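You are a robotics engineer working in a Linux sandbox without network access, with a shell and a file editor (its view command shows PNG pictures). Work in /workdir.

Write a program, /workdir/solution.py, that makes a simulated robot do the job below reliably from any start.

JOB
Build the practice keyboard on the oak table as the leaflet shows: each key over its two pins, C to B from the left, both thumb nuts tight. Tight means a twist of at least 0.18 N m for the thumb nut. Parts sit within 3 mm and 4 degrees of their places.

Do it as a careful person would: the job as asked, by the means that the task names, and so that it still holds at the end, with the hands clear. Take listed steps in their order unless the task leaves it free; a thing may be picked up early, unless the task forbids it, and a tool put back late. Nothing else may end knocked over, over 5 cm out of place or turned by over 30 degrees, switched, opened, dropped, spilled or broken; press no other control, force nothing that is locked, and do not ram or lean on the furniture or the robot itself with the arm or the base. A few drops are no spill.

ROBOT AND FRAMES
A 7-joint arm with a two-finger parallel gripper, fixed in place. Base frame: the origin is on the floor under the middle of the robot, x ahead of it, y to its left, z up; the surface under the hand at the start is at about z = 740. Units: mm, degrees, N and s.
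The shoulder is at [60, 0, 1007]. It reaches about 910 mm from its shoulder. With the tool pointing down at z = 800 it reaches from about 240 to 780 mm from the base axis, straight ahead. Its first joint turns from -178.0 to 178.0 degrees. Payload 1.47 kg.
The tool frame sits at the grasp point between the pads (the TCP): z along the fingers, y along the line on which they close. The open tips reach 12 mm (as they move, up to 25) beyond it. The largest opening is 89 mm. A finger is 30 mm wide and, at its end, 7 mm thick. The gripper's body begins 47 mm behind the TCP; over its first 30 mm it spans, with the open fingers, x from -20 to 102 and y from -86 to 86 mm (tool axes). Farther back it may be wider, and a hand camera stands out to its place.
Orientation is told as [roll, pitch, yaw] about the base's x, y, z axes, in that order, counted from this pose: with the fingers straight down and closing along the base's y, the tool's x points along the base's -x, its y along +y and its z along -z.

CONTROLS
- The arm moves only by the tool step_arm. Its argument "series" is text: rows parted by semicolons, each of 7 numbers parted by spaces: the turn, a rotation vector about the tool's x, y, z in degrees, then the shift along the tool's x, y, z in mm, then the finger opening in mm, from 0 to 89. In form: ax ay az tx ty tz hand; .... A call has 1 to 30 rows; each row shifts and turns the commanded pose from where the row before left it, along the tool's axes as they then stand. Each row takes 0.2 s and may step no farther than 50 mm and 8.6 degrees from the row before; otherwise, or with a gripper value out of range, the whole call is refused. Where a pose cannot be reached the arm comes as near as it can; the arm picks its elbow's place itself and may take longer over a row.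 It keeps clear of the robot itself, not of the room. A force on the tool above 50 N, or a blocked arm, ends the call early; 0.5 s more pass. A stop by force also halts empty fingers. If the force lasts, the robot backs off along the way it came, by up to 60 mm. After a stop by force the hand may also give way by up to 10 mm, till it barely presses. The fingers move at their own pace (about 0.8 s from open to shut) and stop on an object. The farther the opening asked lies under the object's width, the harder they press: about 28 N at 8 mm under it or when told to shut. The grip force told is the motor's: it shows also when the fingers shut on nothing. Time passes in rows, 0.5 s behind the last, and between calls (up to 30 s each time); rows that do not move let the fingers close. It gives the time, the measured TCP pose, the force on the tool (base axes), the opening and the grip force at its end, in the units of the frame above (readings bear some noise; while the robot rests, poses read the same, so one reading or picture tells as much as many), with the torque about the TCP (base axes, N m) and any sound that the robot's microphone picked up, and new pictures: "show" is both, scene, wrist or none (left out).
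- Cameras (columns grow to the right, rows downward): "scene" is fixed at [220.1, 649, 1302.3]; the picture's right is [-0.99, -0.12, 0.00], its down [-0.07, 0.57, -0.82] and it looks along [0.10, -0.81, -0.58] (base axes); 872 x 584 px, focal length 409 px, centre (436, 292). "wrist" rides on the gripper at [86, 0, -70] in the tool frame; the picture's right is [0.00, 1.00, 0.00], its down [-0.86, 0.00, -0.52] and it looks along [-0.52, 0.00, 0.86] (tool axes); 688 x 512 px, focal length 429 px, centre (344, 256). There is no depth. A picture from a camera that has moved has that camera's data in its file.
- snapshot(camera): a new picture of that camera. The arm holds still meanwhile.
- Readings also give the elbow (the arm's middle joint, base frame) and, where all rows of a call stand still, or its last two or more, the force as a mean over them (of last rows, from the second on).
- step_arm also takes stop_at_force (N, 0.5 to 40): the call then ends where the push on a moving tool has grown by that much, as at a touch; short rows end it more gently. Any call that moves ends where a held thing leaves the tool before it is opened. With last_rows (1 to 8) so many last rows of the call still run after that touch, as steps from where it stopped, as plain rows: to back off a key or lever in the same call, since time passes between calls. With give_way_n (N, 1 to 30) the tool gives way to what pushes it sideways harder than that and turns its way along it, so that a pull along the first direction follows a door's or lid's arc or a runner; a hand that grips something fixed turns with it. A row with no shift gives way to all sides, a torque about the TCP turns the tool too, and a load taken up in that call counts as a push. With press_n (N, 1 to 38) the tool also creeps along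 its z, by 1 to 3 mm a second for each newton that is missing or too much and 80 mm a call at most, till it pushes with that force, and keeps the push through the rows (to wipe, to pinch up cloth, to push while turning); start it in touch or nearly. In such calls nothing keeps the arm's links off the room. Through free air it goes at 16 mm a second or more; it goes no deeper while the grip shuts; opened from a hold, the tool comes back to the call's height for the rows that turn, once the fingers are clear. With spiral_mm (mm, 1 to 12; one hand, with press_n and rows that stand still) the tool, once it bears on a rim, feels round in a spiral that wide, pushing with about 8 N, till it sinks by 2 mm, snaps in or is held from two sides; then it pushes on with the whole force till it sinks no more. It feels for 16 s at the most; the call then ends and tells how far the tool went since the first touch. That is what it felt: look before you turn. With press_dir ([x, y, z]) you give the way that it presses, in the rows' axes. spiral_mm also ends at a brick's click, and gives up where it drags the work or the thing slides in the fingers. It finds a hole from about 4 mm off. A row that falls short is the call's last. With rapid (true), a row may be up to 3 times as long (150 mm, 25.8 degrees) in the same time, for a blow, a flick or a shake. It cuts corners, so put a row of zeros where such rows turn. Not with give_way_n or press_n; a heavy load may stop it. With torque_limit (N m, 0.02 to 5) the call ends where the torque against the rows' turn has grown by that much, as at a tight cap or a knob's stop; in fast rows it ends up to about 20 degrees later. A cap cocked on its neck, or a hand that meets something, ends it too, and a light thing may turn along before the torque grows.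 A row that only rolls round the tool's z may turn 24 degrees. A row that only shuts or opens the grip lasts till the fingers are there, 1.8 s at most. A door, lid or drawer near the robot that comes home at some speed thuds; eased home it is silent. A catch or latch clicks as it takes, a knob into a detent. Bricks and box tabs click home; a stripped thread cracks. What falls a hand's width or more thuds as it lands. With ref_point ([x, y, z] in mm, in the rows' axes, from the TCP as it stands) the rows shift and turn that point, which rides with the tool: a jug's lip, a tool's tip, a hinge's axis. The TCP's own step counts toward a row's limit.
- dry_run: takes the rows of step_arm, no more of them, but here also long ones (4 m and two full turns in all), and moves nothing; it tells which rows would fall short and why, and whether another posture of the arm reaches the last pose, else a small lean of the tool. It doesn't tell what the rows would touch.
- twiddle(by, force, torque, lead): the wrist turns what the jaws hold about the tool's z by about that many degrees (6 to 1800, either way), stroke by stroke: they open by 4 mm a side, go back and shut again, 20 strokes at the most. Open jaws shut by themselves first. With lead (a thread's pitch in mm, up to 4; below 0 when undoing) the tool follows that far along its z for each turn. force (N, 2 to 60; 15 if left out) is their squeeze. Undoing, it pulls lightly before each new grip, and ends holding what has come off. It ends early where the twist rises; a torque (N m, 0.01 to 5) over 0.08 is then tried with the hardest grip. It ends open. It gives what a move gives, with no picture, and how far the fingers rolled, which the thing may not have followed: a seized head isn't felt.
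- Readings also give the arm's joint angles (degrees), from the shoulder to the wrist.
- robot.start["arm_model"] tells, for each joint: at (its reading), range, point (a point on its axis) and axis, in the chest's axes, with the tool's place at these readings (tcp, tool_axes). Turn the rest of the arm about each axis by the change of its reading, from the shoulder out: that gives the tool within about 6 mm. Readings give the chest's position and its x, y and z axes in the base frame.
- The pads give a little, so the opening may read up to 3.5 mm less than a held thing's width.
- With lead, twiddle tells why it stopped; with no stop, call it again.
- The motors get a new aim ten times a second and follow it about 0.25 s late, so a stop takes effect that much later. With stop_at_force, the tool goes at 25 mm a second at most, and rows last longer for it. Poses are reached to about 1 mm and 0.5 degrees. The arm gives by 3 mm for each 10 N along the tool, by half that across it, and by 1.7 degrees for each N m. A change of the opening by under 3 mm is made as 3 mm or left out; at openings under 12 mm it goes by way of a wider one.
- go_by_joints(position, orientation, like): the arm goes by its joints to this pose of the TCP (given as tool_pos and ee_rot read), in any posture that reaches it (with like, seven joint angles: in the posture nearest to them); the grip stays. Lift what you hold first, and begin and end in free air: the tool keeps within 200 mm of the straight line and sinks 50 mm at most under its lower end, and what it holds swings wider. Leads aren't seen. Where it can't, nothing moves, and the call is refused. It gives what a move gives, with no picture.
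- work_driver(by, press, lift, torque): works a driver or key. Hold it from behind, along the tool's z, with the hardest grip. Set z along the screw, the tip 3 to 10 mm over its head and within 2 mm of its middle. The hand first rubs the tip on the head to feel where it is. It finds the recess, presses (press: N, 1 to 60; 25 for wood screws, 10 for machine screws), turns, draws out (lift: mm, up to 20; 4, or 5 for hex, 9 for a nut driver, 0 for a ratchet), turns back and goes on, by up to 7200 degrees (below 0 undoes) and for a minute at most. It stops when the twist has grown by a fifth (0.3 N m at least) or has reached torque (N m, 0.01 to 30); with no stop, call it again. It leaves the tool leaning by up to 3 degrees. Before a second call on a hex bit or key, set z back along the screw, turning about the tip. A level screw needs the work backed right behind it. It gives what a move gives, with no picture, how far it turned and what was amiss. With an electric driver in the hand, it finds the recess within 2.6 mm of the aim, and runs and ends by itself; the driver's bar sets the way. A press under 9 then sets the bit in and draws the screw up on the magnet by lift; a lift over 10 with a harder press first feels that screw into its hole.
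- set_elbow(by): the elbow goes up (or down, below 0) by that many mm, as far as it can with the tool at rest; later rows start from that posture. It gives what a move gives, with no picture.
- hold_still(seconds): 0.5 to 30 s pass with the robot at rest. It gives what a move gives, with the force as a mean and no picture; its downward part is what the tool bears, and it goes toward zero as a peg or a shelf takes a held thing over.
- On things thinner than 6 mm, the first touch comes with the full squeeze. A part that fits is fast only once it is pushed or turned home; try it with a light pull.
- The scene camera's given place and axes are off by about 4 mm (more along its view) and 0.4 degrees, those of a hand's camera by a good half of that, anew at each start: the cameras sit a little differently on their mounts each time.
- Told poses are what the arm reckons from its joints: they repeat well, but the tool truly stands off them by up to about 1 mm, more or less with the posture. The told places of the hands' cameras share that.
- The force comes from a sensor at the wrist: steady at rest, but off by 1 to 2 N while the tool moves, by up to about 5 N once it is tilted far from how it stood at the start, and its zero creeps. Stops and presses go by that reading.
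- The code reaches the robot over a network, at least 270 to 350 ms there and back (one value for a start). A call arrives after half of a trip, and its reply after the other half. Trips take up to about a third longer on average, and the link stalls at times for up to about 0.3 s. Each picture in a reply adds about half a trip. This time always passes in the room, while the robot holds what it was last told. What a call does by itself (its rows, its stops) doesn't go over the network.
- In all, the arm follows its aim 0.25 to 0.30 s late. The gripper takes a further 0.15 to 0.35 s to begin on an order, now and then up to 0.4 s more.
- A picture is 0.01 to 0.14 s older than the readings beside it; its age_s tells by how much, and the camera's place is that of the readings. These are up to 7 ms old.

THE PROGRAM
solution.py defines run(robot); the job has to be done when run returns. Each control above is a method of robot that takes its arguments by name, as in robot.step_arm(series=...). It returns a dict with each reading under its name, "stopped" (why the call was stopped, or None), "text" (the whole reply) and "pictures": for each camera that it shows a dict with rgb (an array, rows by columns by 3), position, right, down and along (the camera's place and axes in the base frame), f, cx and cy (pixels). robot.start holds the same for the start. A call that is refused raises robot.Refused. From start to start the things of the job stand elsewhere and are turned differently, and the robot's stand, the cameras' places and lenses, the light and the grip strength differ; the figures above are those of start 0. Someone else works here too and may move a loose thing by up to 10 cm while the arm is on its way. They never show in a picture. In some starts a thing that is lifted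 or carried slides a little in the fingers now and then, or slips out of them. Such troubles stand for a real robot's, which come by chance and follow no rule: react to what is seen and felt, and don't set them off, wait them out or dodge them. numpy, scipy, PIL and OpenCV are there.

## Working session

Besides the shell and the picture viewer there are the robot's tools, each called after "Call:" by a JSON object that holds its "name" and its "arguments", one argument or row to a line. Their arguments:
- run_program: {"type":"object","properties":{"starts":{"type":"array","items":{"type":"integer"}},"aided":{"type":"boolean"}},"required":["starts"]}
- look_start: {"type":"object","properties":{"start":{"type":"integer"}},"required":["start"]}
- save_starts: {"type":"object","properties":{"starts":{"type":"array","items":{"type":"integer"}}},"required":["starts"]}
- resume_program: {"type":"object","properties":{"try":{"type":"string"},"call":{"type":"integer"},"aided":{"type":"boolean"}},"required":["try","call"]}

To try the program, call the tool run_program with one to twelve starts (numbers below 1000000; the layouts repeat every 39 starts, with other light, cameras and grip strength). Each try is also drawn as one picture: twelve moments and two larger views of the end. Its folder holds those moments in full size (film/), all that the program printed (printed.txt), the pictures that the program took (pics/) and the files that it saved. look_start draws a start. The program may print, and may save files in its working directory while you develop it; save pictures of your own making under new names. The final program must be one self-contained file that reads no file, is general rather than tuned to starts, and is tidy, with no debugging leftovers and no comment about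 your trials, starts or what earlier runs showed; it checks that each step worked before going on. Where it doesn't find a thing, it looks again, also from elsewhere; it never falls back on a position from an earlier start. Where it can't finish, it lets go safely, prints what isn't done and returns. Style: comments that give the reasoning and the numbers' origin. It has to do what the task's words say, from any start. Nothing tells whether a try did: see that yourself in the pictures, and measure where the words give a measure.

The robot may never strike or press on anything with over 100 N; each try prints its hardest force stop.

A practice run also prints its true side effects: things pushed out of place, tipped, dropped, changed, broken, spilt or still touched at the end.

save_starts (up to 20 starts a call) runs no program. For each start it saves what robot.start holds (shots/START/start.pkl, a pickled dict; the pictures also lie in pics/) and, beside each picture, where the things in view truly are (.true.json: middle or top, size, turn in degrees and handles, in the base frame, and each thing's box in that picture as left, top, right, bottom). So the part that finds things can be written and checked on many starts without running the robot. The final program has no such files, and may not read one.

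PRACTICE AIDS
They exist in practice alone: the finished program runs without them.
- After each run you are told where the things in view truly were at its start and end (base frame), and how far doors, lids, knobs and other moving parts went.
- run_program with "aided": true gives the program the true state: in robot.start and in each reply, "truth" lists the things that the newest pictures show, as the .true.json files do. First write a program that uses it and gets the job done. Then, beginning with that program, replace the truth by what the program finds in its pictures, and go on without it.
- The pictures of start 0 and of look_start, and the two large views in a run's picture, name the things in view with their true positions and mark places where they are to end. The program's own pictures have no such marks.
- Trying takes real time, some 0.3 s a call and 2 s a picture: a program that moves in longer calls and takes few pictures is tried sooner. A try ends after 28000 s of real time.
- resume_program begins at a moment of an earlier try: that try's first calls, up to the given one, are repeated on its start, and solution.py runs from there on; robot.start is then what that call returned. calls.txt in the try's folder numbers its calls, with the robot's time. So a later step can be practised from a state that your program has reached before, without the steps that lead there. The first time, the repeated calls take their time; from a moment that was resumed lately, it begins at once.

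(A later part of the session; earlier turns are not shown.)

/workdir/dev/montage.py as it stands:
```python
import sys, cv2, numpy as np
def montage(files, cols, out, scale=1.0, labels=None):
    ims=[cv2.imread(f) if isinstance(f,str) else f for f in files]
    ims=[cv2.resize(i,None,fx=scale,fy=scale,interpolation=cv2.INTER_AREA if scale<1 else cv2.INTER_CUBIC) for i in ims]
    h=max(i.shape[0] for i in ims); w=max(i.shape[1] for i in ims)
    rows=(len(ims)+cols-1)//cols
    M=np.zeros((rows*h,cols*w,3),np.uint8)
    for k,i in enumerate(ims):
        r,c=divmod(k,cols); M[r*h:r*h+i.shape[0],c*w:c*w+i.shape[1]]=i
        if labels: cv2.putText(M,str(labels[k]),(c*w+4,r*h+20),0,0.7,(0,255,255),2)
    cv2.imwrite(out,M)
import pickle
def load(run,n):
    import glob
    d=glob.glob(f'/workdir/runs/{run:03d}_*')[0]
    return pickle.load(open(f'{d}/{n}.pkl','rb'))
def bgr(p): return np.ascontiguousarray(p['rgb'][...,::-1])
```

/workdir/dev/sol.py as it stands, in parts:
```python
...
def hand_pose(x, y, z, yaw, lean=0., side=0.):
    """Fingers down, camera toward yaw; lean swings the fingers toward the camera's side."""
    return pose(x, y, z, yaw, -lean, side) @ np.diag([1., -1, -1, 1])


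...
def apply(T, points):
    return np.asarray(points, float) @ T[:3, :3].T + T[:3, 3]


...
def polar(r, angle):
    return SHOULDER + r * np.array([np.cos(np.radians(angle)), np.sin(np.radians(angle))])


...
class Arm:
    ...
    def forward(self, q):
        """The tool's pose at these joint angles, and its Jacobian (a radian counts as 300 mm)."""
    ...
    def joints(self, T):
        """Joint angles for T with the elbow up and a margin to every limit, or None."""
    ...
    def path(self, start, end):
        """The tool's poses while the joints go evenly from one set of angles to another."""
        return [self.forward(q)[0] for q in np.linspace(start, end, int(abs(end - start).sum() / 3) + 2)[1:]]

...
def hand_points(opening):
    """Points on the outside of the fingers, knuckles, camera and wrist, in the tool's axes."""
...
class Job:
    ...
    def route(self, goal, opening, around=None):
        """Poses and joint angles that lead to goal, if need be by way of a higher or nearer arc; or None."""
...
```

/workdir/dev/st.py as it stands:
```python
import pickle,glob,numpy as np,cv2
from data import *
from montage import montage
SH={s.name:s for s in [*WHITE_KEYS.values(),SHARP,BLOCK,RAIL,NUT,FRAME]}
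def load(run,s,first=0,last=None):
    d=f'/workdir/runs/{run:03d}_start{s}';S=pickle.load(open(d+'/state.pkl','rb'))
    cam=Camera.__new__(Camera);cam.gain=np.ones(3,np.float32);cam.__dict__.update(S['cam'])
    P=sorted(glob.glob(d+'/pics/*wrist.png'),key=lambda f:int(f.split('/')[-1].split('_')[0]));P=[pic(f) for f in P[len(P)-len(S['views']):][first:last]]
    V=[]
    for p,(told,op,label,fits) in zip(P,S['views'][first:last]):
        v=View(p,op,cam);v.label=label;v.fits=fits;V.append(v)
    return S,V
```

Call:
{"name": "run_program", "arguments": {
  "starts": [129,130,131,132,133,134,135,136,137,138,139,140]
}}

```text
start 129: the program ran to its end; ended at 1167 s after 473 calls; force stops 0; side effects: none; picture: runs/046_start129/film.png
truly, at the start (base frame, mm): red dot key middle [484.0, 235.0, 749.0], turned 4.0 degrees; orange dot key middle [730.0, 323.0, 749.0], turned 121.0 degrees; yellow dot key middle [334.0, 263.0, 749.0], turned 3.0 degrees; green dot key middle [545.0, 227.0, 749.0], turned 0.0 degrees; blue dot key middle [380.0, 245.0, 749.0], turned 0.0 degrees; purple dot key middle [584.0, 245.0, 749.0], turned 0.0 degrees; pink dot key middle [426.0, 233.0, 749.0], turned -1.0 degrees; sharp key middle [310.0, -263.0, 755.0], turned -179.0 degrees; sharp key middle [371.0, -259.0, 755.0], turned 178.0 degrees; sharp key middle [410.0, -263.0, 755.0], turned -175.0 degrees; sharp key middle [449.0, -276.0, 755.0], turned -180.0 degrees; sharp key middle [491.0, -272.0, 755.0], turned -179.0 degrees; end block middle [536.0, -296.0, 756.0], turned -176.0 degrees; end block middle [711.0, -320.0, 756.0], turned 95.0 degrees; key rail middle [312.0, 7.0, 747.0], turned -86.0 degrees; thumb nut middle [315.0, -433.0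, 747.0], turned 138.0 degrees
truly, at the end (base frame, mm): red dot key middle [497.0, 41.0, 778.0], turned -90.0 degrees; orange dot key middle [497.0, 18.0, 778.0], turned -90.0 degrees; yellow dot key middle [497.0, -6.0, 778.0], turned -90.0 degrees; green dot key middle [497.0, -29.0, 778.0], turned -90.0 degrees; blue dot key middle [497.0, -53.0, 778.0], turned -91.0 degrees; purple dot key middle [497.0, -76.0, 778.0], turned -90.0 degrees; pink dot key middle [498.0, -100.0, 778.0], turned -90.0 degrees; sharp key middle [522.0, 32.0, 784.0], turned -90.0 degrees; sharp key middle [522.0, 3.0, 784.0], turned -90.0 degrees; sharp key middle [523.0, -38.0, 784.0], turned -91.0 degrees; sharp key middle [522.0, -64.0, 784.0], turned -91.0 degrees; sharp key middle [522.0, -91.0, 784.0], turned -90.0 degrees; end block middle [498.0, 69.0, 773.0], turned -90.0 degrees; end block middle [497.0, -127.0, 773.0], turned -90.0 degrees; key rail middle [506.0, -30.0, 796.0], turned -90.0 degrees; thumb nut middle [506.0, 68.0, 810.0], turned 179.0 degrees
The keyboard is built.

start 130: the program ran to its end; ended at 1207 s after 494 calls; force stops 0; side effects: none; picture: runs/046_start130/film.png
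truly, at the start (base frame, mm): red dot key middle [142.0, 619.0, 749.0], turned 48.0 degrees; orange dot key middle [336.0, 805.0, 749.0], turned 155.0 degrees; yellow dot key middle [34.0, 498.0, 749.0], turned 45.0 degrees; green dot key middle [142.0, 688.0, 749.0], turned 47.0 degrees; blue dot key middle [59.0, 547.0, 749.0], turned 44.0 degrees; purple dot key middle [207.0, 698.0, 749.0], turned 42.0 degrees; pink dot key middle [86.0, 606.0, 749.0], turned 47.0 degrees; sharp key middle [394.0, 128.0, 755.0], turned -145.0 degrees; sharp key middle [427.0, 164.0, 755.0], turned -137.0 degrees; sharp key middle [453.0, 195.0, 755.0], turned -130.0 degrees; sharp key middle [485.0, 236.0, 755.0], turned -134.0 degrees; sharp key middle [518.0, 252.0, 755.0], turned -133.0 degrees; end block middle [551.0, 281.0, 756.0], turned -137.0 degrees; end block middle [631.0, 362.0, 756.0], turned -129.0 degrees; key rail middle [225.0, 297.0, 747.0], turned -48.0 degrees; thumb nut middle [525.0, 66.0, 747.0], turned -134.0 degrees
truly, at the end (base frame, mm): red dot key middle [288.0, 487.0, 778.0], turned -45.0 degrees; orange dot key middle [304.0, 470.0, 778.0], turned -45.0 degrees; yellow dot key middle [321.0, 454.0, 778.0], turned -45.0 degrees; green dot key middle [338.0, 437.0, 778.0], turned -45.0 degrees; blue dot key middle [354.0, 421.0, 778.0], turned -45.0 degrees; purple dot key middle [371.0, 404.0, 778.0], turned -45.0 degrees; pink dot key middle [388.0, 387.0, 778.0], turned -45.0 degrees; sharp key middle [312.0, 498.0, 784.0], turned -45.0 degrees; sharp key middle [332.0, 478.0, 784.0], turned -45.0 degrees; sharp key middle [362.0, 449.0, 784.0], turned -46.0 degrees; sharp key middle [380.0, 430.0, 784.0], turned -46.0 degrees; sharp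 key middle [399.0, 411.0, 784.0], turned -45.0 degrees; end block middle [269.0, 507.0, 773.0], turned -45.0 degrees; end block middle [408.0, 368.0, 773.0], turned -44.0 degrees; key rail middle [344.0, 443.0, 796.0], turned -45.0 degrees; thumb nut middle [275.0, 512.0, 810.0], turned -98.0 degrees
The keyboard is built.

start 131: the program ran to its end; ended at 1305 s after 562 calls; force stops 0; side effects: none; picture: runs/046_start131/film.png
truly, at the start (base frame, mm): red dot key middle [203.0, 535.0, 749.0], turned 43.0 degrees; orange dot key middle [378.0, 766.0, 749.0], turned -92.0 degrees; yellow dot key middle [120.0, 414.0, 749.0], turned 47.0 degrees; green dot key middle [227.0, 578.0, 749.0], turned 45.0 degrees; blue dot key middle [119.0, 487.0, 749.0], turned 48.0 degrees; purple dot key middle [265.0, 654.0, 749.0], turned 42.0 degrees; pink dot key middle [177.0, 498.0, 749.0], turned 44.0 degrees; sharp key middle [484.0, 52.0, 755.0], turned -133.0 degrees; sharp key middle [501.0, 90.0, 755.0], turned -133.0 degrees; sharp key middle [510.0, 137.0, 755.0], turned -138.0 degrees; sharp key middle [567.0, 143.0, 755.0], turned -139.0 degrees; sharp key middle [582.0, 207.0, 755.0], turned -134.0 degrees; end block middle [636.0, 205.0, 756.0], turned -135.0 degrees; end block middle [742.0, 265.0, 756.0], turned 33.0 degrees; key rail middle [299.0, 218.0, 747.0], turned -48.0 degrees; thumb nut middle [612.0, -2.0, 747.0], turned -47.0 degrees
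truly, at the end (base frame, mm): red dot key middle [359.0, 416.0, 778.0], turned -45.0 degrees; orange dot key middle [375.0, 400.0, 778.0], turned -45.0 degrees; yellow dot key middle [392.0, 383.0, 778.0], turned -45.0 degrees; green dot key middle [408.0, 366.0, 778.0], turned -45.0 degrees; blue dot key middle [425.0, 350.0, 778.0], turned -46.0 degrees; purple dot key middle [442.0, 333.0, 778.0], turned -45.0 degrees; pink dot key middle [458.0, 317.0, 778.0], turned -45.0 degrees; sharp key middle [383.0, 427.0, 784.0], turned -45.0 degrees; sharp key middle [403.0, 407.0, 784.0], turned -45.0 degrees; sharp key middle [432.0, 378.0, 784.0], turned -46.0 degrees; sharp key middle [451.0, 359.0, 784.0], turned -46.0 degrees; sharp key middle [470.0, 340.0, 784.0], turned -45.0 degrees; end block middle [340.0, 435.0, 773.0], turned -45.0 degrees; end block middle [479.0, 297.0, 773.0], turned -45.0 degrees; key rail middle [415.0, 372.0, 796.0], turned -45.0 degrees; thumb nut middle [346.0, 441.0, 810.0], turned -14.0 degrees
The keyboard is built.

start 132: the program ran to its end; ended at 1239 s after 531 calls; force stops 0; side effects: none; picture: runs/046_start132/film.png
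truly, at the start (base frame, mm): red dot key middle [169.0, 597.0, 749.0], turned 43.0 degrees; orange dot key middle [326.0, 820.0, 749.0], turned -178.0 degrees; yellow dot key middle [35.0, 472.0, 749.0], turned 41.0 degrees; green dot key middle [208.0, 625.0, 749.0], turned 45.0 degrees; blue dot key middle [78.0, 511.0, 749.0], turned 47.0 degrees; purple dot key middle [250.0, 668.0, 749.0], turned 38.0 degrees; pink dot key middle [114.0, 573.0, 749.0], turned 47.0 degrees; sharp key middle [425.0, 72.0, 755.0], turned -137.0 degrees; sharp key middle [488.0, 98.0, 755.0], turned -128.0 degrees; sharp key middle [478.0, 178.0, 755.0], turned -133.0 degrees; sharp key middle [541.0, 176.0, 755.0], turned 46.0 degrees; sharp key middle [550.0, 221.0, 755.0], turned -133.0 degrees; end block middle [595.0, 250.0, 756.0], turned -137.0 degrees; end block middle [669.0, 270.0, 756.0], turned 53.0 degrees; key rail middle [261.0, 262.0, 747.0], turned -48.0 degrees; thumb nut middle [526.0, -27.0, 747.0], turned 114.0 degrees
truly, at the end (base frame, mm): red dot key middle [323.0, 450.0, 778.0], turned -45.0 degrees; orange dot key middle [340.0, 433.0, 778.0], turned -45.0 degrees; yellow dot key middle [356.0, 417.0, 778.0], turned -45.0 degrees; green dot key middle [373.0, 401.0, 778.0], turned -46.0 degrees; blue dot key middle [389.0, 385.0, 778.0], turned -46.0 degrees; purple dot key middle [406.0, 367.0, 778.0], turned -45.0 degrees; pink dot key middle [422.0, 350.0, 778.0], turned -45.0 degrees; sharp key middle [348.0, 462.0, 784.0], turned -45.0 degrees; sharp key middle [368.0, 442.0, 784.0], turned -45.0 degrees; sharp key middle [397.0, 413.0, 784.0], turned -46.0 degrees; sharp key middle [415.0, 393.0, 784.0], turned -46.0 degrees; sharp key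 middle [434.0, 374.0, 784.0], turned -45.0 degrees; end block middle [304.0, 470.0, 773.0], turned -46.0 degrees; end block middle [441.0, 332.0, 773.0], turned -46.0 degrees; key rail middle [379.0, 407.0, 796.0], turned -46.0 degrees; thumb nut middle [311.0, 476.0, 810.0], turned 157.0 degrees
The keyboard is built.

start 133: the program ran to its end; ended at 1102 s after 434 calls; force stops 0; side effects: none; picture: runs/046_start133/film.png
truly, at the start (base frame, mm): red dot key middle [485.0, 326.0, 749.0], turned 1.0 degrees; orange dot key middle [639.0, 345.0, 749.0], turned -2.0 degrees; yellow dot key middle [319.0, 378.0, 749.0], turned 4.0 degrees; green dot key middle [532.0, 351.0, 749.0], turned 0.0 degrees; blue dot key middle [370.0, 374.0, 749.0], turned -1.0 degrees; purple dot key middle [586.0, 346.0, 749.0], turned 3.0 degrees; pink dot key middle [424.0, 391.0, 749.0], turned -2.0 degrees; sharp key middle [299.0, -154.0, 755.0], turned -178.0 degrees; sharp key middle [336.0, -155.0, 755.0], turned -176.0 degrees; sharp key middle [398.0, -192.0, 755.0], turned 169.0 degrees; sharp key middle [454.0, -195.0, 755.0], turned 179.0 degrees; sharp key middle [493.0, -191.0, 755.0], turned 176.0 degrees; end block middle [542.0, -224.0, 756.0], turned -177.0 degrees; end block middle [601.0, -227.0, 756.0], turned 180.0 degrees; key rail middle [313.0, 81.0, 747.0], turned 86.0 degrees; thumb nut middle [307.0, -347.0, 747.0], turned -80.0 degrees
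truly, at the end (base frame, mm): red dot key middle [497.0, 140.0, 778.0], turned -90.0 degrees; orange dot key middle [496.0, 117.0, 778.0], turned -90.0 degrees; yellow dot key middle [497.0, 94.0, 778.0], turned -90.0 degrees; green dot key middle [497.0, 70.0, 778.0], turned -90.0 degrees; blue dot key middle [497.0, 47.0, 778.0], turned -90.0 degrees; purple dot key middle [497.0, 23.0, 778.0], turned -90.0 degrees; pink dot key middle [497.0, 0.0, 778.0], turned -90.0 degrees; sharp key middle [522.0, 131.0, 784.0], turned -90.0 degrees; sharp key middle [523.0, 103.0, 784.0], turned -89.0 degrees; sharp key middle [522.0, 62.0, 784.0], turned -91.0 degrees; sharp key middle [522.0, 35.0, 784.0], turned -91.0 degrees; sharp key middle [522.0, 8.0, 784.0], turned -90.0 degrees; end block middle [497.0, 168.0, 773.0], turned -90.0 degrees; end block middle [498.0, -27.0, 773.0], turned -90.0 degrees; key rail middle [506.0, 70.0, 796.0], turned 90.0 degrees; thumb nut middle [505.0, 168.0, 810.0], turned -30.0 degrees
The keyboard is built.

start 134: the program ran to its end; ended at 1436 s after 573 calls; force stops 0; side effects: none; picture: runs/046_start134/film.png
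truly, at the start (base frame, mm): red dot key middle [249.0, 637.0, 749.0], turned 45.0 degrees; orange dot key middle [380.0, 774.0, 749.0], turned 49.0 degrees; yellow dot key middle [130.0, 546.0, 749.0], turned 44.0 degrees; green dot key middle [298.0, 672.0, 749.0], turned 42.0 degrees; blue dot key middle [201.0, 548.0, 749.0], turned 45.0 degrees; purple dot key middle [340.0, 709.0, 749.0], turned 46.0 degrees; pink dot key middle [252.0, 575.0, 749.0], turned 44.0 degrees; sharp key middle [516.0, 142.0, 755.0], turned -129.0 degrees; sharp key middle [543.0, 176.0, 755.0], turned -132.0 degrees; sharp key middle [588.0, 218.0, 755.0], turned -136.0 degrees; sharp key middle [619.0, 228.0, 755.0], turned -135.0 degrees; sharp key middle [664.0, 235.0, 755.0], turned 48.0 degrees; end block middle [701.0, 269.0, 756.0], turned -138.0 degrees; end block middle [760.0, 315.0, 756.0], turned -136.0 degrees; key rail middle [337.0, 325.0, 747.0], turned -42.0 degrees; thumb nut middle [632.0, 64.0, 747.0], turned -138.0 degrees
truly, at the end (base frame, mm): red dot key middle [429.0, 487.0, 778.0], turned -45.0 degrees; orange dot key middle [446.0, 470.0, 778.0], turned -45.0 degrees; yellow dot key middle [462.0, 453.0, 778.0], turned -45.0 degrees; green dot key middle [479.0, 437.0, 778.0], turned -46.0 degrees; blue dot key middle [495.0, 421.0, 778.0], turned -46.0 degrees; purple dot key middle [512.0, 404.0, 778.0], turned -45.0 degrees; pink dot key middle [529.0, 387.0, 778.0], turned -45.0 degrees; sharp key middle [454.0, 498.0, 784.0], turned -45.0 degrees; sharp key middle [474.0, 478.0, 784.0], turned -45.0 degrees; sharp key middle [503.0, 449.0, 784.0], turned -46.0 degrees; sharp key middle [522.0, 430.0, 784.0], turned -46.0 degrees; sharp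 key middle [541.0, 411.0, 784.0], turned -45.0 degrees; end block middle [410.0, 507.0, 773.0], turned -45.0 degrees; end block middle [548.0, 368.0, 773.0], turned -45.0 degrees; key rail middle [486.0, 443.0, 796.0], turned -45.0 degrees; thumb nut middle [416.0, 512.0, 810.0], turned -112.0 degrees
The keyboard is built.

start 135: the program ran to its end; ended at 12 s after 3 calls; force stops 0; side effects: none; picture: runs/046_start135/film.png
truly, at the start (base frame, mm): red dot key middle [232.0, 579.0, 749.0], turned 43.0 degrees; orange dot key middle [347.0, 745.0, 749.0], turned 40.0 degrees; yellow dot key middle [129.0, 466.0, 749.0], turned 36.0 degrees; green dot key middle [257.0, 632.0, 749.0], turned 44.0 degrees; blue dot key middle [166.0, 512.0, 749.0], turned 45.0 degrees; purple dot key middle [304.0, 674.0, 749.0], turned 45.0 degrees; pink dot key middle [186.0, 551.0, 749.0], turned 44.0 degrees; sharp key middle [495.0, 91.0, 755.0], turned -126.0 degrees; sharp key middle [523.0, 132.0, 755.0], turned -135.0 degrees; sharp key middle [550.0, 166.0, 755.0], turned -139.0 degrees; sharp key middle [581.0, 194.0, 755.0], turned -134.0 degrees; sharp key middle [615.0, 230.0, 755.0], turned 51.0 degrees; end block middle [688.0, 243.0, 756.0], turned -136.0 degrees; end block middle [745.0, 274.0, 756.0], turned -140.0 degrees; key rail middle [325.0, 264.0, 747.0], turned -51.0 degrees; thumb nut middle [628.0, 7.0, 747.0], turned 156.0 degrees
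truly, at the end (base frame, mm): red dot key middle [232.0, 579.0, 749.0], turned 43.0 degrees; orange dot key middle [347.0, 745.0, 749.0], turned 40.0 degrees; yellow dot key middle [129.0, 466.0, 749.0], turned 36.0 degrees; green dot key middle [257.0, 632.0, 749.0], turned 44.0 degrees; blue dot key middle [166.0, 512.0, 749.0], turned 45.0 degrees; purple dot key middle [304.0, 674.0, 749.0], turned 45.0 degrees; pink dot key middle [186.0, 551.0, 749.0], turned 44.0 degrees; sharp key middle [495.0, 91.0, 755.0], turned -126.0 degrees; sharp key middle [523.0, 132.0, 755.0], turned -135.0 degrees; sharp key middle [550.0, 166.0, 755.0], turned -139.0 degrees; sharp key middle [581.0, 194.0, 755.0], turned -134.0 degrees; sharp key middle [615.0, 230.0, 755.0], turned 51.0 degrees; end block middle [688.0, 243.0, 756.0], turned -136.0 degrees; end block middle [745.0, 274.0, 756.0], turned -140.0 degrees; key rail middle [325.0, 264.0, 747.0], turned -51.0 degrees; thumb nut middle [628.0, 7.0, 747.0], turned 156.0 degrees
Stopped: the hand cannot get to where it could see.  Not fitted: C key, D key, E key, F key, G key, A key, B key, C sharp, D sharp, F sharp, G sharp, A sharp, left end block, right end block, key rail, left thumb nut, right thumb nut

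start 136: the program ran to its end; ended at 1081 s after 475 calls; force stops 0; side effects: none; picture: runs/046_start136/film.png
truly, at the start (base frame, mm): red dot key middle [429.0, 249.0, 749.0], turned 5.0 degrees; orange dot key middle [591.0, 256.0, 749.0], turned -2.0 degrees; yellow dot key middle [282.0, 222.0, 749.0], turned -2.0 degrees; green dot key middle [489.0, 245.0, 749.0], turned 0.0 degrees; blue dot key middle [330.0, 245.0, 749.0], turned 0.0 degrees; purple dot key middle [538.0, 230.0, 749.0], turned -3.0 degrees; pink dot key middle [375.0, 245.0, 749.0], turned 0.0 degrees; sharp key middle [267.0, -266.0, 755.0], turned -180.0 degrees; sharp key middle [310.0, -258.0, 755.0], turned 180.0 degrees; sharp key middle [355.0, -272.0, 755.0], turned 172.0 degrees; sharp key middle [402.0, -292.0, 755.0], turned -178.0 degrees; sharp key middle [452.0, -289.0, 755.0], turned -179.0 degrees; end block middle [502.0, -321.0, 756.0], turned -177.0 degrees; end block middle [578.0, -313.0, 756.0], turned 176.0 degrees; key rail middle [272.0, -30.0, 747.0], turned -90.0 degrees; thumb nut middle [329.0, -401.0, 747.0], turned 99.0 degrees
truly, at the end (base frame, mm): red dot key middle [448.0, 41.0, 778.0], turned -90.0 degrees; orange dot key middle [448.0, 17.0, 778.0], turned -90.0 degrees; yellow dot key middle [448.0, -6.0, 778.0], turned -90.0 degrees; green dot key middle [448.0, -29.0, 778.0], turned -90.0 degrees; blue dot key middle [448.0, -53.0, 778.0], turned -90.0 degrees; purple dot key middle [448.0, -77.0, 778.0], turned -90.0 degrees; pink dot key middle [448.0, -100.0, 778.0], turned -90.0 degrees; sharp key middle [473.0, 32.0, 784.0], turned -90.0 degrees; sharp key middle [473.0, 3.0, 784.0], turned -90.0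 degrees; sharp key middle [473.0, -38.0, 784.0], turned -91.0 degrees; sharp key middle [473.0, -65.0, 784.0], turned -91.0 degrees; sharp key middle [473.0, -92.0, 784.0], turned -90.0 degrees; end block middle [448.0, 68.0, 773.0], turned -90.0 degrees; end block middle [448.0, -127.0, 773.0], turned -90.0 degrees; key rail middle [457.0, -30.0, 796.0], turned -90.0 degrees; thumb nut middle [457.0, 68.0, 810.0], turned 138.0 degrees
The keyboard is built.

start 137: the program ran to its end; ended at 1104 s after 433 calls; force stops 0; side effects: none; picture: runs/046_start137/film.png
truly, at the start (base frame, mm): red dot key middle [489.0, 236.0, 749.0], turned 1.0 degrees; orange dot key middle [638.0, 233.0, 749.0], turned -2.0 degrees; yellow dot key middle [315.0, 283.0, 749.0], turned 5.0 degrees; green dot key middle [539.0, 245.0, 749.0], turned 0.0 degrees; blue dot key middle [373.0, 235.0, 749.0], turned 4.0 degrees; purple dot key middle [594.0, 239.0, 749.0], turned 1.0 degrees; pink dot key middle [437.0, 302.0, 749.0], turned 176.0 degrees; sharp key middle [317.0, -293.0, 755.0], turned -169.0 degrees; sharp key middle [367.0, -259.0, 755.0], turned 179.0 degrees; sharp key middle [403.0, -269.0, 755.0], turned -179.0 degrees; sharp key middle [451.0, -273.0, 755.0], turned 179.0 degrees; sharp key middle [492.0, -300.0, 755.0], turned -174.0 degrees; end block middle [695.0, -321.0, 756.0], turned 10.0 degrees; end block middle [594.0, -309.0, 756.0], turned 171.0 degrees; key rail middle [304.0, -4.0, 747.0], turned -95.0 degrees; thumb nut middle [307.0, -425.0, 747.0], turned 64.0 degrees
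truly, at the end (base frame, mm): red dot key middle [498.0, 41.0, 778.0], turned -90.0 degrees; orange dot key middle [498.0, 17.0, 778.0], turned -90.0 degrees; yellow dot key middle [498.0, -6.0, 778.0], turned -90.0 degrees; green dot key middle [498.0, -29.0, 778.0], turned -90.0 degrees; blue dot key middle [498.0, -53.0, 778.0], turned -90.0 degrees; purple dot key middle [498.0, -76.0, 778.0], turned -90.0 degrees; pink dot key middle [498.0, -100.0, 778.0], turned -90.0 degrees; sharp key middle [523.0, 31.0, 784.0], turned -90.0 degrees; sharp key middle [523.0, 4.0, 784.0], turned -90.0 degrees; sharp key middle [523.0, -38.0, 784.0], turned -91.0 degrees; sharp key middle [523.0, -65.0, 784.0], turned -91.0 degrees; sharp key middle [523.0, -92.0, 784.0], turned -90.0 degrees; end block middle [498.0, -128.0, 773.0], turned -90.0 degrees; end block middle [498.0, 68.0, 773.0], turned -90.0 degrees; key rail middle [507.0, -30.0, 796.0], turned -90.0 degrees; thumb nut middle [507.0, 68.0, 810.0], turned 108.0 degrees
The keyboard is built.

start 138: the program ran to its end; ended at 1172 s after 457 calls; force stops 0; side effects: none; picture: runs/046_start138/film.png
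truly, at the start (base frame, mm): red dot key middle [501.0, 311.0, 749.0], turned 0.0 degrees; orange dot key middle [671.0, 293.0, 749.0], turned -9.0 degrees; yellow dot key middle [331.0, 284.0, 749.0], turned 3.0 degrees; green dot key middle [544.0, 308.0, 749.0], turned 0.0 degrees; blue dot key middle [384.0, 312.0, 749.0], turned 0.0 degrees; purple dot key middle [613.0, 283.0, 749.0], turned -1.0 degrees; pink dot key middle [436.0, 361.0, 749.0], turned -174.0 degrees; sharp key middle [313.0, -295.0, 755.0], turned -175.0 degrees; sharp key middle [363.0, -213.0, 755.0], turned -173.0 degrees; sharp key middle [421.0, -237.0, 755.0], turned -180.0 degrees; sharp key middle [449.0, -226.0, 755.0], turned -180.0 degrees; sharp key middle [487.0, -225.0, 755.0], turned 176.0 degrees; end block middle [539.0, -242.0, 756.0], turned -178.0 degrees; end block middle [672.0, -233.0, 756.0], turned -141.0 degrees; key rail middle [315.0, 32.0, 747.0], turned -94.0 degrees; thumb nut middle [372.0, -352.0, 747.0], turned 66.0 degrees
truly, at the end (base frame, mm): red dot key middle [497.0, 91.0, 778.0], turned -90.0 degrees; orange dot key middle [497.0, 68.0, 778.0], turned -90.0 degrees; yellow dot key middle [497.0, 44.0, 778.0], turned -90.0 degrees; green dot key middle [497.0, 21.0, 778.0], turned -91.0 degrees; blue dot key middle [497.0, -2.0, 778.0], turned -91.0 degrees; purple dot key middle [497.0, -26.0, 778.0], turned -91.0 degrees; pink dot key middle [498.0, -50.0, 778.0], turned -91.0 degrees; sharp key middle [524.0, 53.0, 784.0], turned -90.0 degrees; sharp key middle [522.0, 81.0, 784.0], turned -90.0 degrees; sharp key middle [523.0, 12.0, 784.0], turned -90.0 degrees; sharp key middle [523.0, -15.0, 784.0], turned -90.0 degrees; sharp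 key middle [523.0, -41.0, 784.0], turned -90.0 degrees; end block middle [498.0, 119.0, 773.0], turned -90.0 degrees; end block middle [498.0, -77.0, 773.0], turned -90.0 degrees; key rail middle [506.0, 21.0, 796.0], turned -90.0 degrees; thumb nut middle [506.0, 118.0, 810.0], turned 102.0 degrees
The keyboard is built.

start 139: the program ran to its end; ended at 1090 s after 470 calls; force stops 0; side effects: none; picture: runs/046_start139/film.png
truly, at the start (base frame, mm): red dot key middle [468.0, 301.0, 749.0], turned -3.0 degrees; orange dot key middle [682.0, 247.0, 749.0], turned 3.0 degrees; yellow dot key middle [303.0, 322.0, 749.0], turned 0.0 degrees; green dot key middle [524.0, 276.0, 749.0], turned 4.0 degrees; blue dot key middle [367.0, 323.0, 749.0], turned -7.0 degrees; purple dot key middle [621.0, 297.0, 749.0], turned -2.0 degrees; pink dot key middle [421.0, 296.0, 749.0], turned 0.0 degrees; sharp key middle [316.0, -233.0, 755.0], turned -177.0 degrees; sharp key middle [362.0, -211.0, 755.0], turned -178.0 degrees; sharp key middle [415.0, -225.0, 755.0], turned 177.0 degrees; sharp key middle [461.0, -262.0, 755.0], turned -176.0 degrees; sharp key middle [492.0, -226.0, 755.0], turned -180.0 degrees; end block middle [551.0, -285.0, 756.0], turned 178.0 degrees; end block middle [675.0, -192.0, 756.0], turned 174.0 degrees; key rail middle [325.0, 2.0, 747.0], turned -87.0 degrees; thumb nut middle [344.0, -370.0, 747.0], turned 95.0 degrees
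truly, at the end (base frame, mm): red dot key middle [497.0, 91.0, 778.0], turned -90.0 degrees; orange dot key middle [497.0, 67.0, 778.0], turned -90.0 degrees; yellow dot key middle [498.0, 44.0, 778.0], turned -90.0 degrees; green dot key middle [498.0, 21.0, 778.0], turned -91.0 degrees; blue dot key middle [497.0, -3.0, 778.0], turned -91.0 degrees; purple dot key middle [498.0, -26.0, 778.0], turned -91.0 degrees; pink dot key middle [498.0, -50.0, 778.0], turned -90.0 degrees; sharp key middle [523.0, 82.0, 784.0], turned -91.0 degrees; sharp key middle [523.0, 54.0, 784.0], turned -90.0 degrees; sharp key middle [523.0, 12.0, 784.0], turned -91.0 degrees; sharp key middle [523.0, -15.0, 784.0], turned -91.0 degrees; sharp key middle [523.0, -41.0, 784.0], turned -90.0 degrees; end block middle [498.0, 117.0, 773.0], turned -90.0 degrees; end block middle [498.0, -78.0, 773.0], turned -90.0 degrees; key rail middle [507.0, 21.0, 796.0], turned -90.0 degrees; thumb nut middle [506.0, 118.0, 810.0], turned 142.0 degrees
The keyboard is built.

start 140: the program ran to its end; ended at 1199 s after 498 calls; force stops 0; side effects: none; picture: runs/046_start140/film.png
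truly, at the start (base frame, mm): red dot key middle [214.0, 555.0, 749.0], turned 46.0 degrees; orange dot key middle [313.0, 680.0, 749.0], turned 49.0 degrees; yellow dot key middle [99.0, 410.0, 749.0], turned -130.0 degrees; green dot key middle [274.0, 560.0, 749.0], turned 45.0 degrees; blue dot key middle [146.0, 466.0, 749.0], turned 47.0 degrees; purple dot key middle [314.0, 606.0, 749.0], turned 45.0 degrees; pink dot key middle [213.0, 477.0, 749.0], turned 51.0 degrees; sharp key middle [500.0, 7.0, 755.0], turned -127.0 degrees; sharp key middle [538.0, 47.0, 755.0], turned -139.0 degrees; sharp key middle [544.0, 105.0, 755.0], turned -132.0 degrees; sharp key middle [577.0, 122.0, 755.0], turned -136.0 degrees; sharp key middle [636.0, 122.0, 755.0], turned -130.0 degrees; end block middle [711.0, 157.0, 756.0], turned -144.0 degrees; end block middle [742.0, 261.0, 756.0], turned -140.0 degrees; key rail middle [327.0, 185.0, 747.0], turned -48.0 degrees; thumb nut middle [608.0, -84.0, 747.0], turned -133.0 degrees
truly, at the end (base frame, mm): red dot key middle [394.0, 380.0, 778.0], turned -45.0 degrees; orange dot key middle [411.0, 364.0, 778.0], turned -45.0 degrees; yellow dot key middle [428.0, 348.0, 778.0], turned -45.0 degrees; green dot key middle [444.0, 331.0, 778.0], turned -45.0 degrees; blue dot key middle [460.0, 314.0, 778.0], turned -46.0 degrees; purple dot key middle [477.0, 298.0, 778.0], turned -45.0 degrees; pink dot key middle [494.0, 281.0, 778.0], turned -45.0 degrees; sharp key middle [418.0, 392.0, 784.0], turned -45.0 degrees; sharp key middle [439.0, 372.0, 784.0], turned -45.0 degrees; sharp key middle [467.0, 343.0, 784.0], turned -46.0 degrees; sharp key middle [487.0, 324.0, 784.0], turned -46.0 degrees; sharp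 key middle [506.0, 305.0, 784.0], turned -45.0 degrees; end block middle [375.0, 401.0, 773.0], turned -45.0 degrees; end block middle [514.0, 261.0, 773.0], turned -44.0 degrees; key rail middle [450.0, 337.0, 796.0], turned -45.0 degrees; thumb nut middle [381.0, 406.0, 810.0], turned -96.0 degrees
The keyboard is built.
```

```bash
cd /workdir; cat runs/046_start135/trace.txt | cut -c1-250; cat runs/046_start135/calls.txt | cut -c1-400; ls runs/046_start135 runs/046_start135/pics; for s in 129 130 131 132 133 134 136 137 138 139 140; do echo == $s; grep TROUBLE runs/046_start$s/trace.txt | grep -v "found no way" | cut -c1-170; done
```

```text
   !! TROUBLE there is no free way for the hand travel<overlook<locate
   !! TROUBLE the hand cannot get to where it could see overlook<locate<survey
   !! TROUBLE there is no free way for the hand travel<overlook<locate
   !! TROUBLE the hand cannot get to where it could see overlook<locate<survey
   !! TROUBLE there is no free way for the hand travel<overlook<locate
   !! TROUBLE the hand cannot get to where it could see overlook<locate<survey
#1 t9  grip<let_go<withdraw (527.50 -14.30 991.40 | 180.00 0.10 0.00) F 0.0 0.0 0.0 M -0.01 0.01 0.0 w 88.7 0.1 q -85 35 99 112 -36 77 -153
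#2 t10  rise<let_go<withdraw (527.50 -14.30 991.40 | 180.00 0.10 0.00) F 0.1 -0.1 0.0 M 0.01 0.01 0.0 w 88.7 0.0 q -85 35 99 112 -36 77 -153
#3 t12  move<withdraw (527.00 -14.30 1071.30 | 180.00 0.10 0.00) F 0.2 0.0 -0.1 M -0.01 0.03 -0.01 w 88.7 0.1 q -84 33 104 100 -32 88 -156
cpu 8 mem 90
1 8.8 s step_arm
2 9.8 s step_arm
3 11.8 s step_arm
runs/046_start135:
calls.txt
film
film.png
jobs.pkl
pics
printed.txt
solution.py
state.pkl
trace.txt

runs/046_start135/pics:
000_scene.json
000_scene.png
000_wrist.json
000_wrist.png
== 129
   !! TROUBLE the fingers met something at the G key close_on<take<fetch
== 130
== 131
   !! TROUBLE stopped in row 4: the held thing left the tool; the commanded pose is now the measured one move<lift<fetch
   !! TROUBLE the fingers met something at the sharp close_on<take<fetch
   !! TROUBLE the fingers met something at the sharp close_on<take<fetch
   !! TROUBLE stopped in row 3: the held thing left the tool; the commanded pose is now the measured one move<lift<fetch
== 132
   !! TROUBLE the fingers met something at the F key close_on<take<fetch
   !! TROUBLE stopped in row 1: the held thing left the tool; the commanded pose is now the measured one move<lift<fetch
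   !! TROUBLE the held thing left the tool; the commanded pose is now the measured one travel<install<build
== 133
== 134
   !! TROUBLE the F key is not in the fingers close_on<take<fetch
   !! TROUBLE stopped in row 1: the held thing left the tool; the commanded pose is now the measured one move<lift<fetch
   !! TROUBLE stopped in row 3: the held thing left the tool; the commanded pose is now the measured one move<lift<fetch
== 136
   !! TROUBLE the held thing left the tool; the commanded pose is now the measured one travel<install<build
   !! TROUBLE stopped in row 3: the held thing left the tool; the commanded pose is now the measured one move<lift<fetch
== 137
== 138
   !! TROUBLE the A key is not in the fingers close_on<take<fetch
== 139
   !! TROUBLE stopped in row 4: the held thing left the tool; the commanded pose is now the measured one move<lift<fetch
   !! TROUBLE stopped in row 4: the held thing left the tool; the commanded pose is now the measured one move<lift<fetch
== 140
   !! TROUBLE the C key cannot be made out in the fingers measure<come_over<set_in
```

View /workdir/runs/046_start135/pics/000_scene.png

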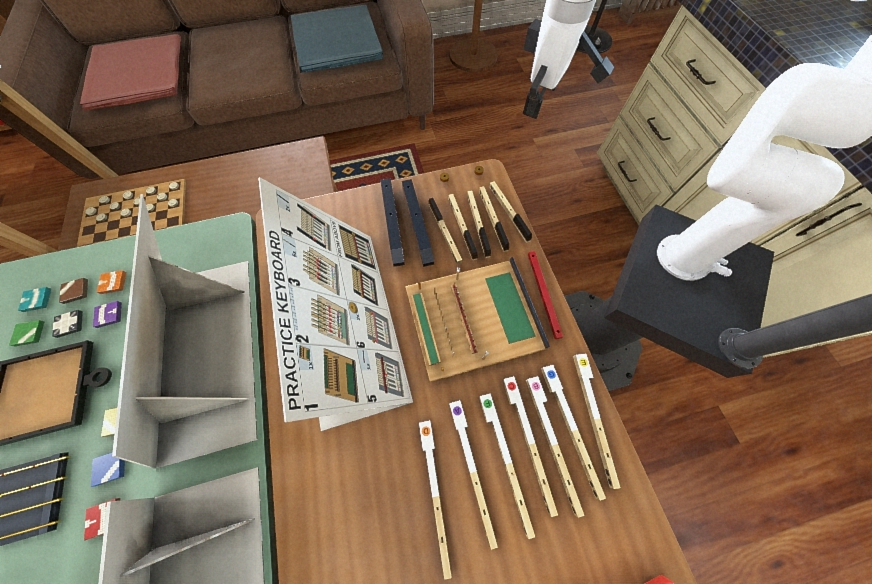

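Call:
{"name": "save_starts", "arguments": {
  "starts": [135,18,57,96]
}}

```text
shots/135: start.pkl, pics/000_scene.true.json, pics/000_wrist.true.json
shots/18: start.pkl, pics/000_scene.true.json, pics/000_wrist.true.json
shots/57: start.pkl, pics/000_scene.true.json, pics/000_wrist.true.json
shots/96: start.pkl, pics/000_scene.true.json, pics/000_wrist.true.json
```

```bash
cd /workdir/dev; export PYTHONPATH=.:$PYTHONPATH; cat > /tmp/a.py <<'E'
from st import *
import os
for s in sorted(map(int,os.listdir('/workdir/shots'))):
    st=pickle.load(open(f'/workdir/shots/{s}/start.pkl','rb'))
    class R: start=st
    j=Job(R);a=j.arm
    r,toward=420,15
    T = hand_pose(0, 0, 0, toward, np.interp(r, (400, 450, 700, 790), (22, 31, 31, 50)))
    T[:3, 3] = np.r_[polar(r, toward), np.interp(r, (380, 600), (1100, 1170))] - T[:3, :3] @ j.camera.on_tool[:3, 3]
    ro=j.route(T,89);body=hand_points(89)
    q=a.joints(T);way=np.array([apply(X,body) for X in a.path(a.angles,q)])
    ends = np.array([apply(X, body) for X in (a.forward(a.angles)[0], T)])
    print(s,np.round(st['tool_pos']),np.round(st['ee_rot']),a.angles.round().astype(int),None if ro is None else len(ro),'dip',(way[...,2].min()-ends[...,2].min()).round(),way[...,2].min().round())
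E
python /tmp/a.py; for d in /workdir/runs/04[46]_start*; do echo $d $(head -3 $d/trace.txt | grep "^#" | head -1 | grep -o "q .*"); done | head -30
```

```text
0 [ 309. -374. 1027.] [ 0.  0. -0.] [-55  -6  -1 113   0  72 124] 1 dip -0.0 995.0
1 [ 372.  228. 1072.] [0. 0. 0.] [  50  -18  -12  118   -4   80 -140] 1 dip -0.0 995.0
2 [ 391.   -2. 1064.] [0. 0. 0.] [  75  -54  -47  125  -36   97 -142] 1 dip -0.0 995.0
3 [ 474.   82. 1089.] [0. 0. 0.] [  91  -31  -61  107  -26   89 -146] 1 dip -0.0 995.0
4 [ 457.   72. 1025.] [0. 0. 0.] [  93  -43  -62  120  -37   85 -137] 1 dip -0.0 995.0
5 [ 423.  326. 1072.] [0. 0. 0.] [  40    2    2   98    0   81 -138] 1 dip -0.0 995.0
6 [450. 287. 995.] [0. 0. 0.] [  32    2    5  110    0   68 -144] 1 dip 1.0 982.0
7 [ 384.  258. 1054.] [0. 0. 0.] [  42  -13   -3  116   -1   77 -141] 1 dip -0.0 995.0
8 [ 374.  183. 1076.] [0. 0. 0.] [  58  -24  -22  121   -9   82 -141] 1 dip -0.0 996.0
9 [ 69. 464. 991.] [0. 0. 0.] [ 87  -2   2 115   0  67 -91] 1 dip 0.0 980.0
10 [ 405.  223. 1066.] [0. 0. 0.] [  47  -14  -13  114   -3   79 -144] 1 dip -0.0 995.0
11 [ 204.  471. 1046.] [0. 0. 0.] [  73    2    0  101    0   76 -107] 1 dip -0.0 995.0
12 [ 337. -344. 1057.] [0. 0. 0.] [-50  -7  -1 110   0  77 129] 1 dip -0.0 996.0
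13 [ 348.  160. 1019.] [0. 0. 0.] [  59  -32  -24  135  -13   75 -138] 1 dip -6.0 989.0
14 [ 398.  137. 1036.] [0. 0. 0.] [  73  -31  -40  127  -20   79 -139] 1 dip -0.0 995.0
15 [ 440.  256. 1056.] [0. 0. 0.] [  34   -4    0  107    0   77 -146] 1 dip -0.0 995.0
16 [ 232.  288. 1065.] [-0.  0.  0.] [  59  -28    0  127    0   81 -121] 1 dip -0.0 995.0
17 [ 419.   71. 1045.] [0. 0. 0.] [  84  -45  -52  123  -34   88 -137] 1 dip -0.0 995.0
18 [ 400.  176. 1067.] [0. 0. 0.] [  74  -25  -38  119  -15   81 -139] 1 dip -0.0 995.0
19 [ 439.   19. 1060.] [0. 0. 0.] [  80  -44  -54  119  -34   91 -145] 1 dip -0.0 995.0
20 [460.  44. 990.] [-0.  0.  0.] [  89  -45  -65  124  -40   81 -140] 1 dip 1.0 979.0
21 [ 448. -116. 1045.] [ 0. -0.  0.] [-100  -43   61  116   37   89  131] 1 dip -0.0 995.0
22 [ 423.   91. 1038.] [ 0. -0. -0.] [  87  -42  -54  123  -33   86 -135] 1 dip -0.0 995.0
23 [ 371.  125. 1091.] [-0.  0.  0.] [  71  -36  -34  122  -19   89 -138] 1 dip -0.0 995.0
24 [ 411. -210. 1078.] [0. 0. 0.] [-38 -14   6 113   1  81 148] 1 dip -0.0 995.0
25 [ 452.  -99. 1046.] [0. 0. 0.] [-98 -44  61 116  37  89 133] 1 dip -0.0 995.0
26 [ 405.   38. 1040.] [0. 0. 0.] [  79  -50  -50  127  -36   90 -138] 1 dip -0.0 995.0
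27 [ 356.  124. 1092.] [0. 0. 0.] [  67  -37  -30  124  -18   90 -138] 1 dip -0.0 995.0
28 [ 424. -185. 1007.] [-0.  0.  0.] [-38 -13  10 124   2  69 151] 1 dip -7.0 987.0
29 [453.  98. 990.] [-0.  0.  0.] [  94  -40  -64  125  -36   78 -135] 1 dip 1.0 978.0
30 [ 392. -357. 1002.] [0. 0. 0.] [-47   2   0 108   0  69 133] 1 dip 0.0 991.0
31 [ 338. -393. 1049.] [0. 0. 0.] [-55   0   0 103   0  77 125] 1 dip -0.0 995.0
32 [ 444.  127. 1000.] [-0.  0.  0.] [  94  -35  -62  124  -31   77 -135] 1 dip 1.0 988.0
33 [ 502.   15. 1044.] [-0.  0.  0.] [  90  -35  -69  110  -32   85 -151] 1 dip -0.0 995.0
34 [473. 210. 988.] [0. 0. 0.] [  26   -2    0  116    0   66 -153] 1 dip 1.0 976.0
35 [ 336. -328.  991.] [0. 0. 0.] [-48  -9  -2 122   0  66 130] 1 dip 0.0 979.0
36 [ 456.   76. 1037.] [-0. -0.  0.] [  93  -42  -60  118  -36   87 -138] 1 dip -0.0 995.0
37 [ 322.  282. 1023.] [ 0. -0.  0.] [  45  -18    2  126    0   72 -133] 1 dip -5.0 989.0
38 [ 408.  218. 1046.] [0. 0. 0.] [  59  -15  -24  118   -6   76 -143] 1 dip -0.0 995.0
57 [ 428.  133. 1003.] [0. 0. 0.] [  93  -38  -59  126  -32   78 -132] 1 dip 1.0 991.0
96 [ 392.  196. 1080.] [0. 0. 0.] [  56  -20  -21  116   -7   82 -143] 1 dip -0.0 995.0
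135 [528. -14. 991.] [ 0. -0.  0.] [ -85   36  100  112  -36   78 -154] None dip -132.0 848.0
/workdir/runs/044_start117 q 15 -40 0 153 0 41 0
/workdir/runs/044_start118 q 14 -40 0 153 0 41 0
/workdir/runs/044_start119 q 14 -40 0 153 0 41 0
/workdir/runs/044_start120 q 15 -39 0 152 0 41 0
/workdir/runs/044_start121 q 15 -40 0 153 0 41 0
/workdir/runs/044_start122 q 15 -39 0 152 0 41 0
/workdir/runs/044_start123 q 15 -39 0 152 0 41 0
/workdir/runs/044_start124 q 14 -40 0 153 0 41 0
/workdir/runs/044_start125 q 14 -39 0 153 0 41 0
/workdir/runs/044_start126 q 14 -39 0 152 0 41 0
/workdir/runs/044_start127 q 23 -24 0 134 13 66 -80
/workdir/runs/044_start128 q 15 -40 0 153 0 41 0
/workdir/runs/046_start129 q 14 -39 0 153 0 41 0
/workdir/runs/046_start130 q 55 -26 0 136 10 61 -45
/workdir/runs/046_start131 q 14 -39 0 153 0 41 0
/workdir/runs/046_start132 q 14 -39 1 152 0 41 0
/workdir/runs/046_start133 q 15 -40 0 153 0 41 0
/workdir/runs/046_start134 q 14 -39 0 153 0 41 0
/workdir/runs/046_start135
/workdir/runs/046_start136 q 14 -39 0 152 0 41 0
/workdir/runs/046_start137 q 15 -39 0 152 0 41 0
/workdir/runs/046_start138 q 14 -40 0 153 0 41 0
/workdir/runs/046_start139 q 15 -39 0 153 0 41 0
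/workdir/runs/046_start140 q 14 -40 0 153 0 41 0
```

Call:
{"name": "save_starts", "arguments": {
  "starts": [1000,1001,1002,1003,1004,1005,1006,1007,1008,1009,1010,1011,1012,1013,1014,1015,1016,1017,1018,1019]
}}

```text
shots/1000: start.pkl, pics/000_scene.true.json, pics/000_wrist.true.json
shots/1001: start.pkl, pics/000_scene.true.json, pics/000_wrist.true.json
shots/1002: start.pkl, pics/000_scene.true.json, pics/000_wrist.true.json
shots/1003: start.pkl, pics/000_scene.true.json, pics/000_wrist.true.json
shots/1004: start.pkl, pics/000_scene.true.json, pics/000_wrist.true.json
shots/1005: start.pkl, pics/000_scene.true.json, pics/000_wrist.true.json
shots/1006: start.pkl, pics/000_scene.true.json, pics/000_wrist.true.json
shots/1007: start.pkl, pics/000_scene.true.json, pics/000_wrist.true.json
shots/1008: start.pkl, pics/000_scene.true.json, pics/000_wrist.true.json
shots/1009: start.pkl, pics/000_scene.true.json, pics/000_wrist.true.json
shots/1010: start.pkl, pics/000_scene.true.json, pics/000_wrist.true.json
shots/1011: start.pkl, pics/000_scene.true.json, pics/000_wrist.true.json
shots/1012: start.pkl, pics/000_scene.true.json, pics/000_wrist.true.json
shots/1013: start.pkl, pics/000_scene.true.json, pics/000_wrist.true.json
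shots/1014: start.pkl, pics/000_scene.true.json, pics/000_wrist.true.json
shots/1015: start.pkl, pics/000_scene.true.json, pics/000_wrist.true.json
shots/1016: start.pkl, pics/000_scene.true.json, pics/000_wrist.true.json
shots/1017: start.pkl, pics/000_scene.true.json, pics/000_wrist.true.json
shots/1018: start.pkl, pics/000_scene.true.json, pics/000_wrist.true.json
shots/1019: start.pkl, pics/000_scene.true.json, pics/000_wrist.true.json
```

Call:
{"name": "save_starts", "arguments": {
  "starts": [1020,1021,1022,1023,1024,1025,1026,1027,1028,1029,1030,1031,1032,1033,1034,1035,1036,1037,1038,1039]
}}

```text
shots/1020: start.pkl, pics/000_scene.true.json, pics/000_wrist.true.json
shots/1021: start.pkl, pics/000_scene.true.json, pics/000_wrist.true.json
shots/1022: start.pkl, pics/000_scene.true.json, pics/000_wrist.true.json
shots/1023: start.pkl, pics/000_scene.true.json, pics/000_wrist.true.json
shots/1024: start.pkl, pics/000_scene.true.json, pics/000_wrist.true.json
shots/1025: start.pkl, pics/000_scene.true.json, pics/000_wrist.true.json
shots/1026: start.pkl, pics/000_scene.true.json, pics/000_wrist.true.json
shots/1027: start.pkl, pics/000_scene.true.json, pics/000_wrist.true.json
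shots/1028: start.pkl, pics/000_scene.true.json, pics/000_wrist.true.json
shots/1029: start.pkl, pics/000_scene.true.json, pics/000_wrist.true.json
shots/1030: start.pkl, pics/000_scene.true.json, pics/000_wrist.true.json
shots/1031: start.pkl, pics/000_scene.true.json, pics/000_wrist.true.json
shots/1032: start.pkl, pics/000_scene.true.json, pics/000_wrist.true.json
shots/1033: start.pkl, pics/000_scene.true.json, pics/000_wrist.true.json
shots/1034: start.pkl, pics/000_scene.true.json, pics/000_wrist.true.json
shots/1035: start.pkl, pics/000_scene.true.json, pics/000_wrist.true.json
shots/1036: start.pkl, pics/000_scene.true.json, pics/000_wrist.true.json
shots/1037: start.pkl, pics/000_scene.true.json, pics/000_wrist.true.json
shots/1038: start.pkl, pics/000_scene.true.json, pics/000_wrist.true.json
shots/1039: start.pkl, pics/000_scene.true.json, pics/000_wrist.true.json
```

Call:
{"name": "save_starts", "arguments": {
  "starts": [1040,1041,1042,1043,1044,1045,1046,1047,1048,1049,1050,1051,1052,1053,1054,1055,1056,1057,1058,1059]
}}

```text
shots/1040: start.pkl, pics/000_scene.true.json, pics/000_wrist.true.json
shots/1041: start.pkl, pics/000_scene.true.json, pics/000_wrist.true.json
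shots/1042: start.pkl, pics/000_scene.true.json, pics/000_wrist.true.json
shots/1043: start.pkl, pics/000_scene.true.json, pics/000_wrist.true.json
shots/1044: start.pkl, pics/000_scene.true.json, pics/000_wrist.true.json
shots/1045: start.pkl, pics/000_scene.true.json, pics/000_wrist.true.json
shots/1046: start.pkl, pics/000_scene.true.json, pics/000_wrist.true.json
shots/1047: start.pkl, pics/000_scene.true.json, pics/000_wrist.true.json
shots/1048: start.pkl, pics/000_scene.true.json, pics/000_wrist.true.json
shots/1049: start.pkl, pics/000_scene.true.json, pics/000_wrist.true.json
shots/1050: start.pkl, pics/000_scene.true.json, pics/000_wrist.true.json
shots/1051: start.pkl, pics/000_scene.true.json, pics/000_wrist.true.json
shots/1052: start.pkl, pics/000_scene.true.json, pics/000_wrist.true.json
shots/1053: start.pkl, pics/000_scene.true.json, pics/000_wrist.true.json
shots/1054: start.pkl, pics/000_scene.true.json, pics/000_wrist.true.json
shots/1055: start.pkl, pics/000_scene.true.json, pics/000_wrist.true.json
shots/1056: start.pkl, pics/000_scene.true.json, pics/000_wrist.true.json
shots/1057: start.pkl, pics/000_scene.true.json, pics/000_wrist.true.json
shots/1058: start.pkl, pics/000_scene.true.json, pics/000_wrist.true.json
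shots/1059: start.pkl, pics/000_scene.true.json, pics/000_wrist.true.json
```

Call:
{"name": "save_starts", "arguments": {
  "starts": [1060,1061,1062,1063,1064,1065,1066,1067,1068,1069,1070,1071,1072,1073,1074,1075,1076,1077,1078,1079]
}}

```text
shots/1060: start.pkl, pics/000_scene.true.json, pics/000_wrist.true.json
shots/1061: start.pkl, pics/000_scene.true.json, pics/000_wrist.true.json
shots/1062: start.pkl, pics/000_scene.true.json, pics/000_wrist.true.json
shots/1063: start.pkl, pics/000_scene.true.json, pics/000_wrist.true.json
shots/1064: start.pkl, pics/000_scene.true.json, pics/000_wrist.true.json
shots/1065: start.pkl, pics/000_scene.true.json, pics/000_wrist.true.json
shots/1066: start.pkl, pics/000_scene.true.json, pics/000_wrist.true.json
shots/1067: start.pkl, pics/000_scene.true.json, pics/000_wrist.true.json
shots/1068: start.pkl, pics/000_scene.true.json, pics/000_wrist.true.json
shots/1069: start.pkl, pics/000_scene.true.json, pics/000_wrist.true.json
shots/1070: start.pkl, pics/000_scene.true.json, pics/000_wrist.true.json
shots/1071: start.pkl, pics/000_scene.true.json, pics/000_wrist.true.json
shots/1072: start.pkl, pics/000_scene.true.json, pics/000_wrist.true.json
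shots/1073: start.pkl, pics/000_scene.true.json, pics/000_wrist.true.json
shots/1074: start.pkl, pics/000_scene.true.json, pics/000_wrist.true.json
shots/1075: start.pkl, pics/000_scene.true.json, pics/000_wrist.true.json
shots/1076: start.pkl, pics/000_scene.true.json, pics/000_wrist.true.json
shots/1077: start.pkl, pics/000_scene.true.json, pics/000_wrist.true.json
shots/1078: start.pkl, pics/000_scene.true.json, pics/000_wrist.true.json
shots/1079: start.pkl, pics/000_scene.true.json, pics/000_wrist.true.json
```

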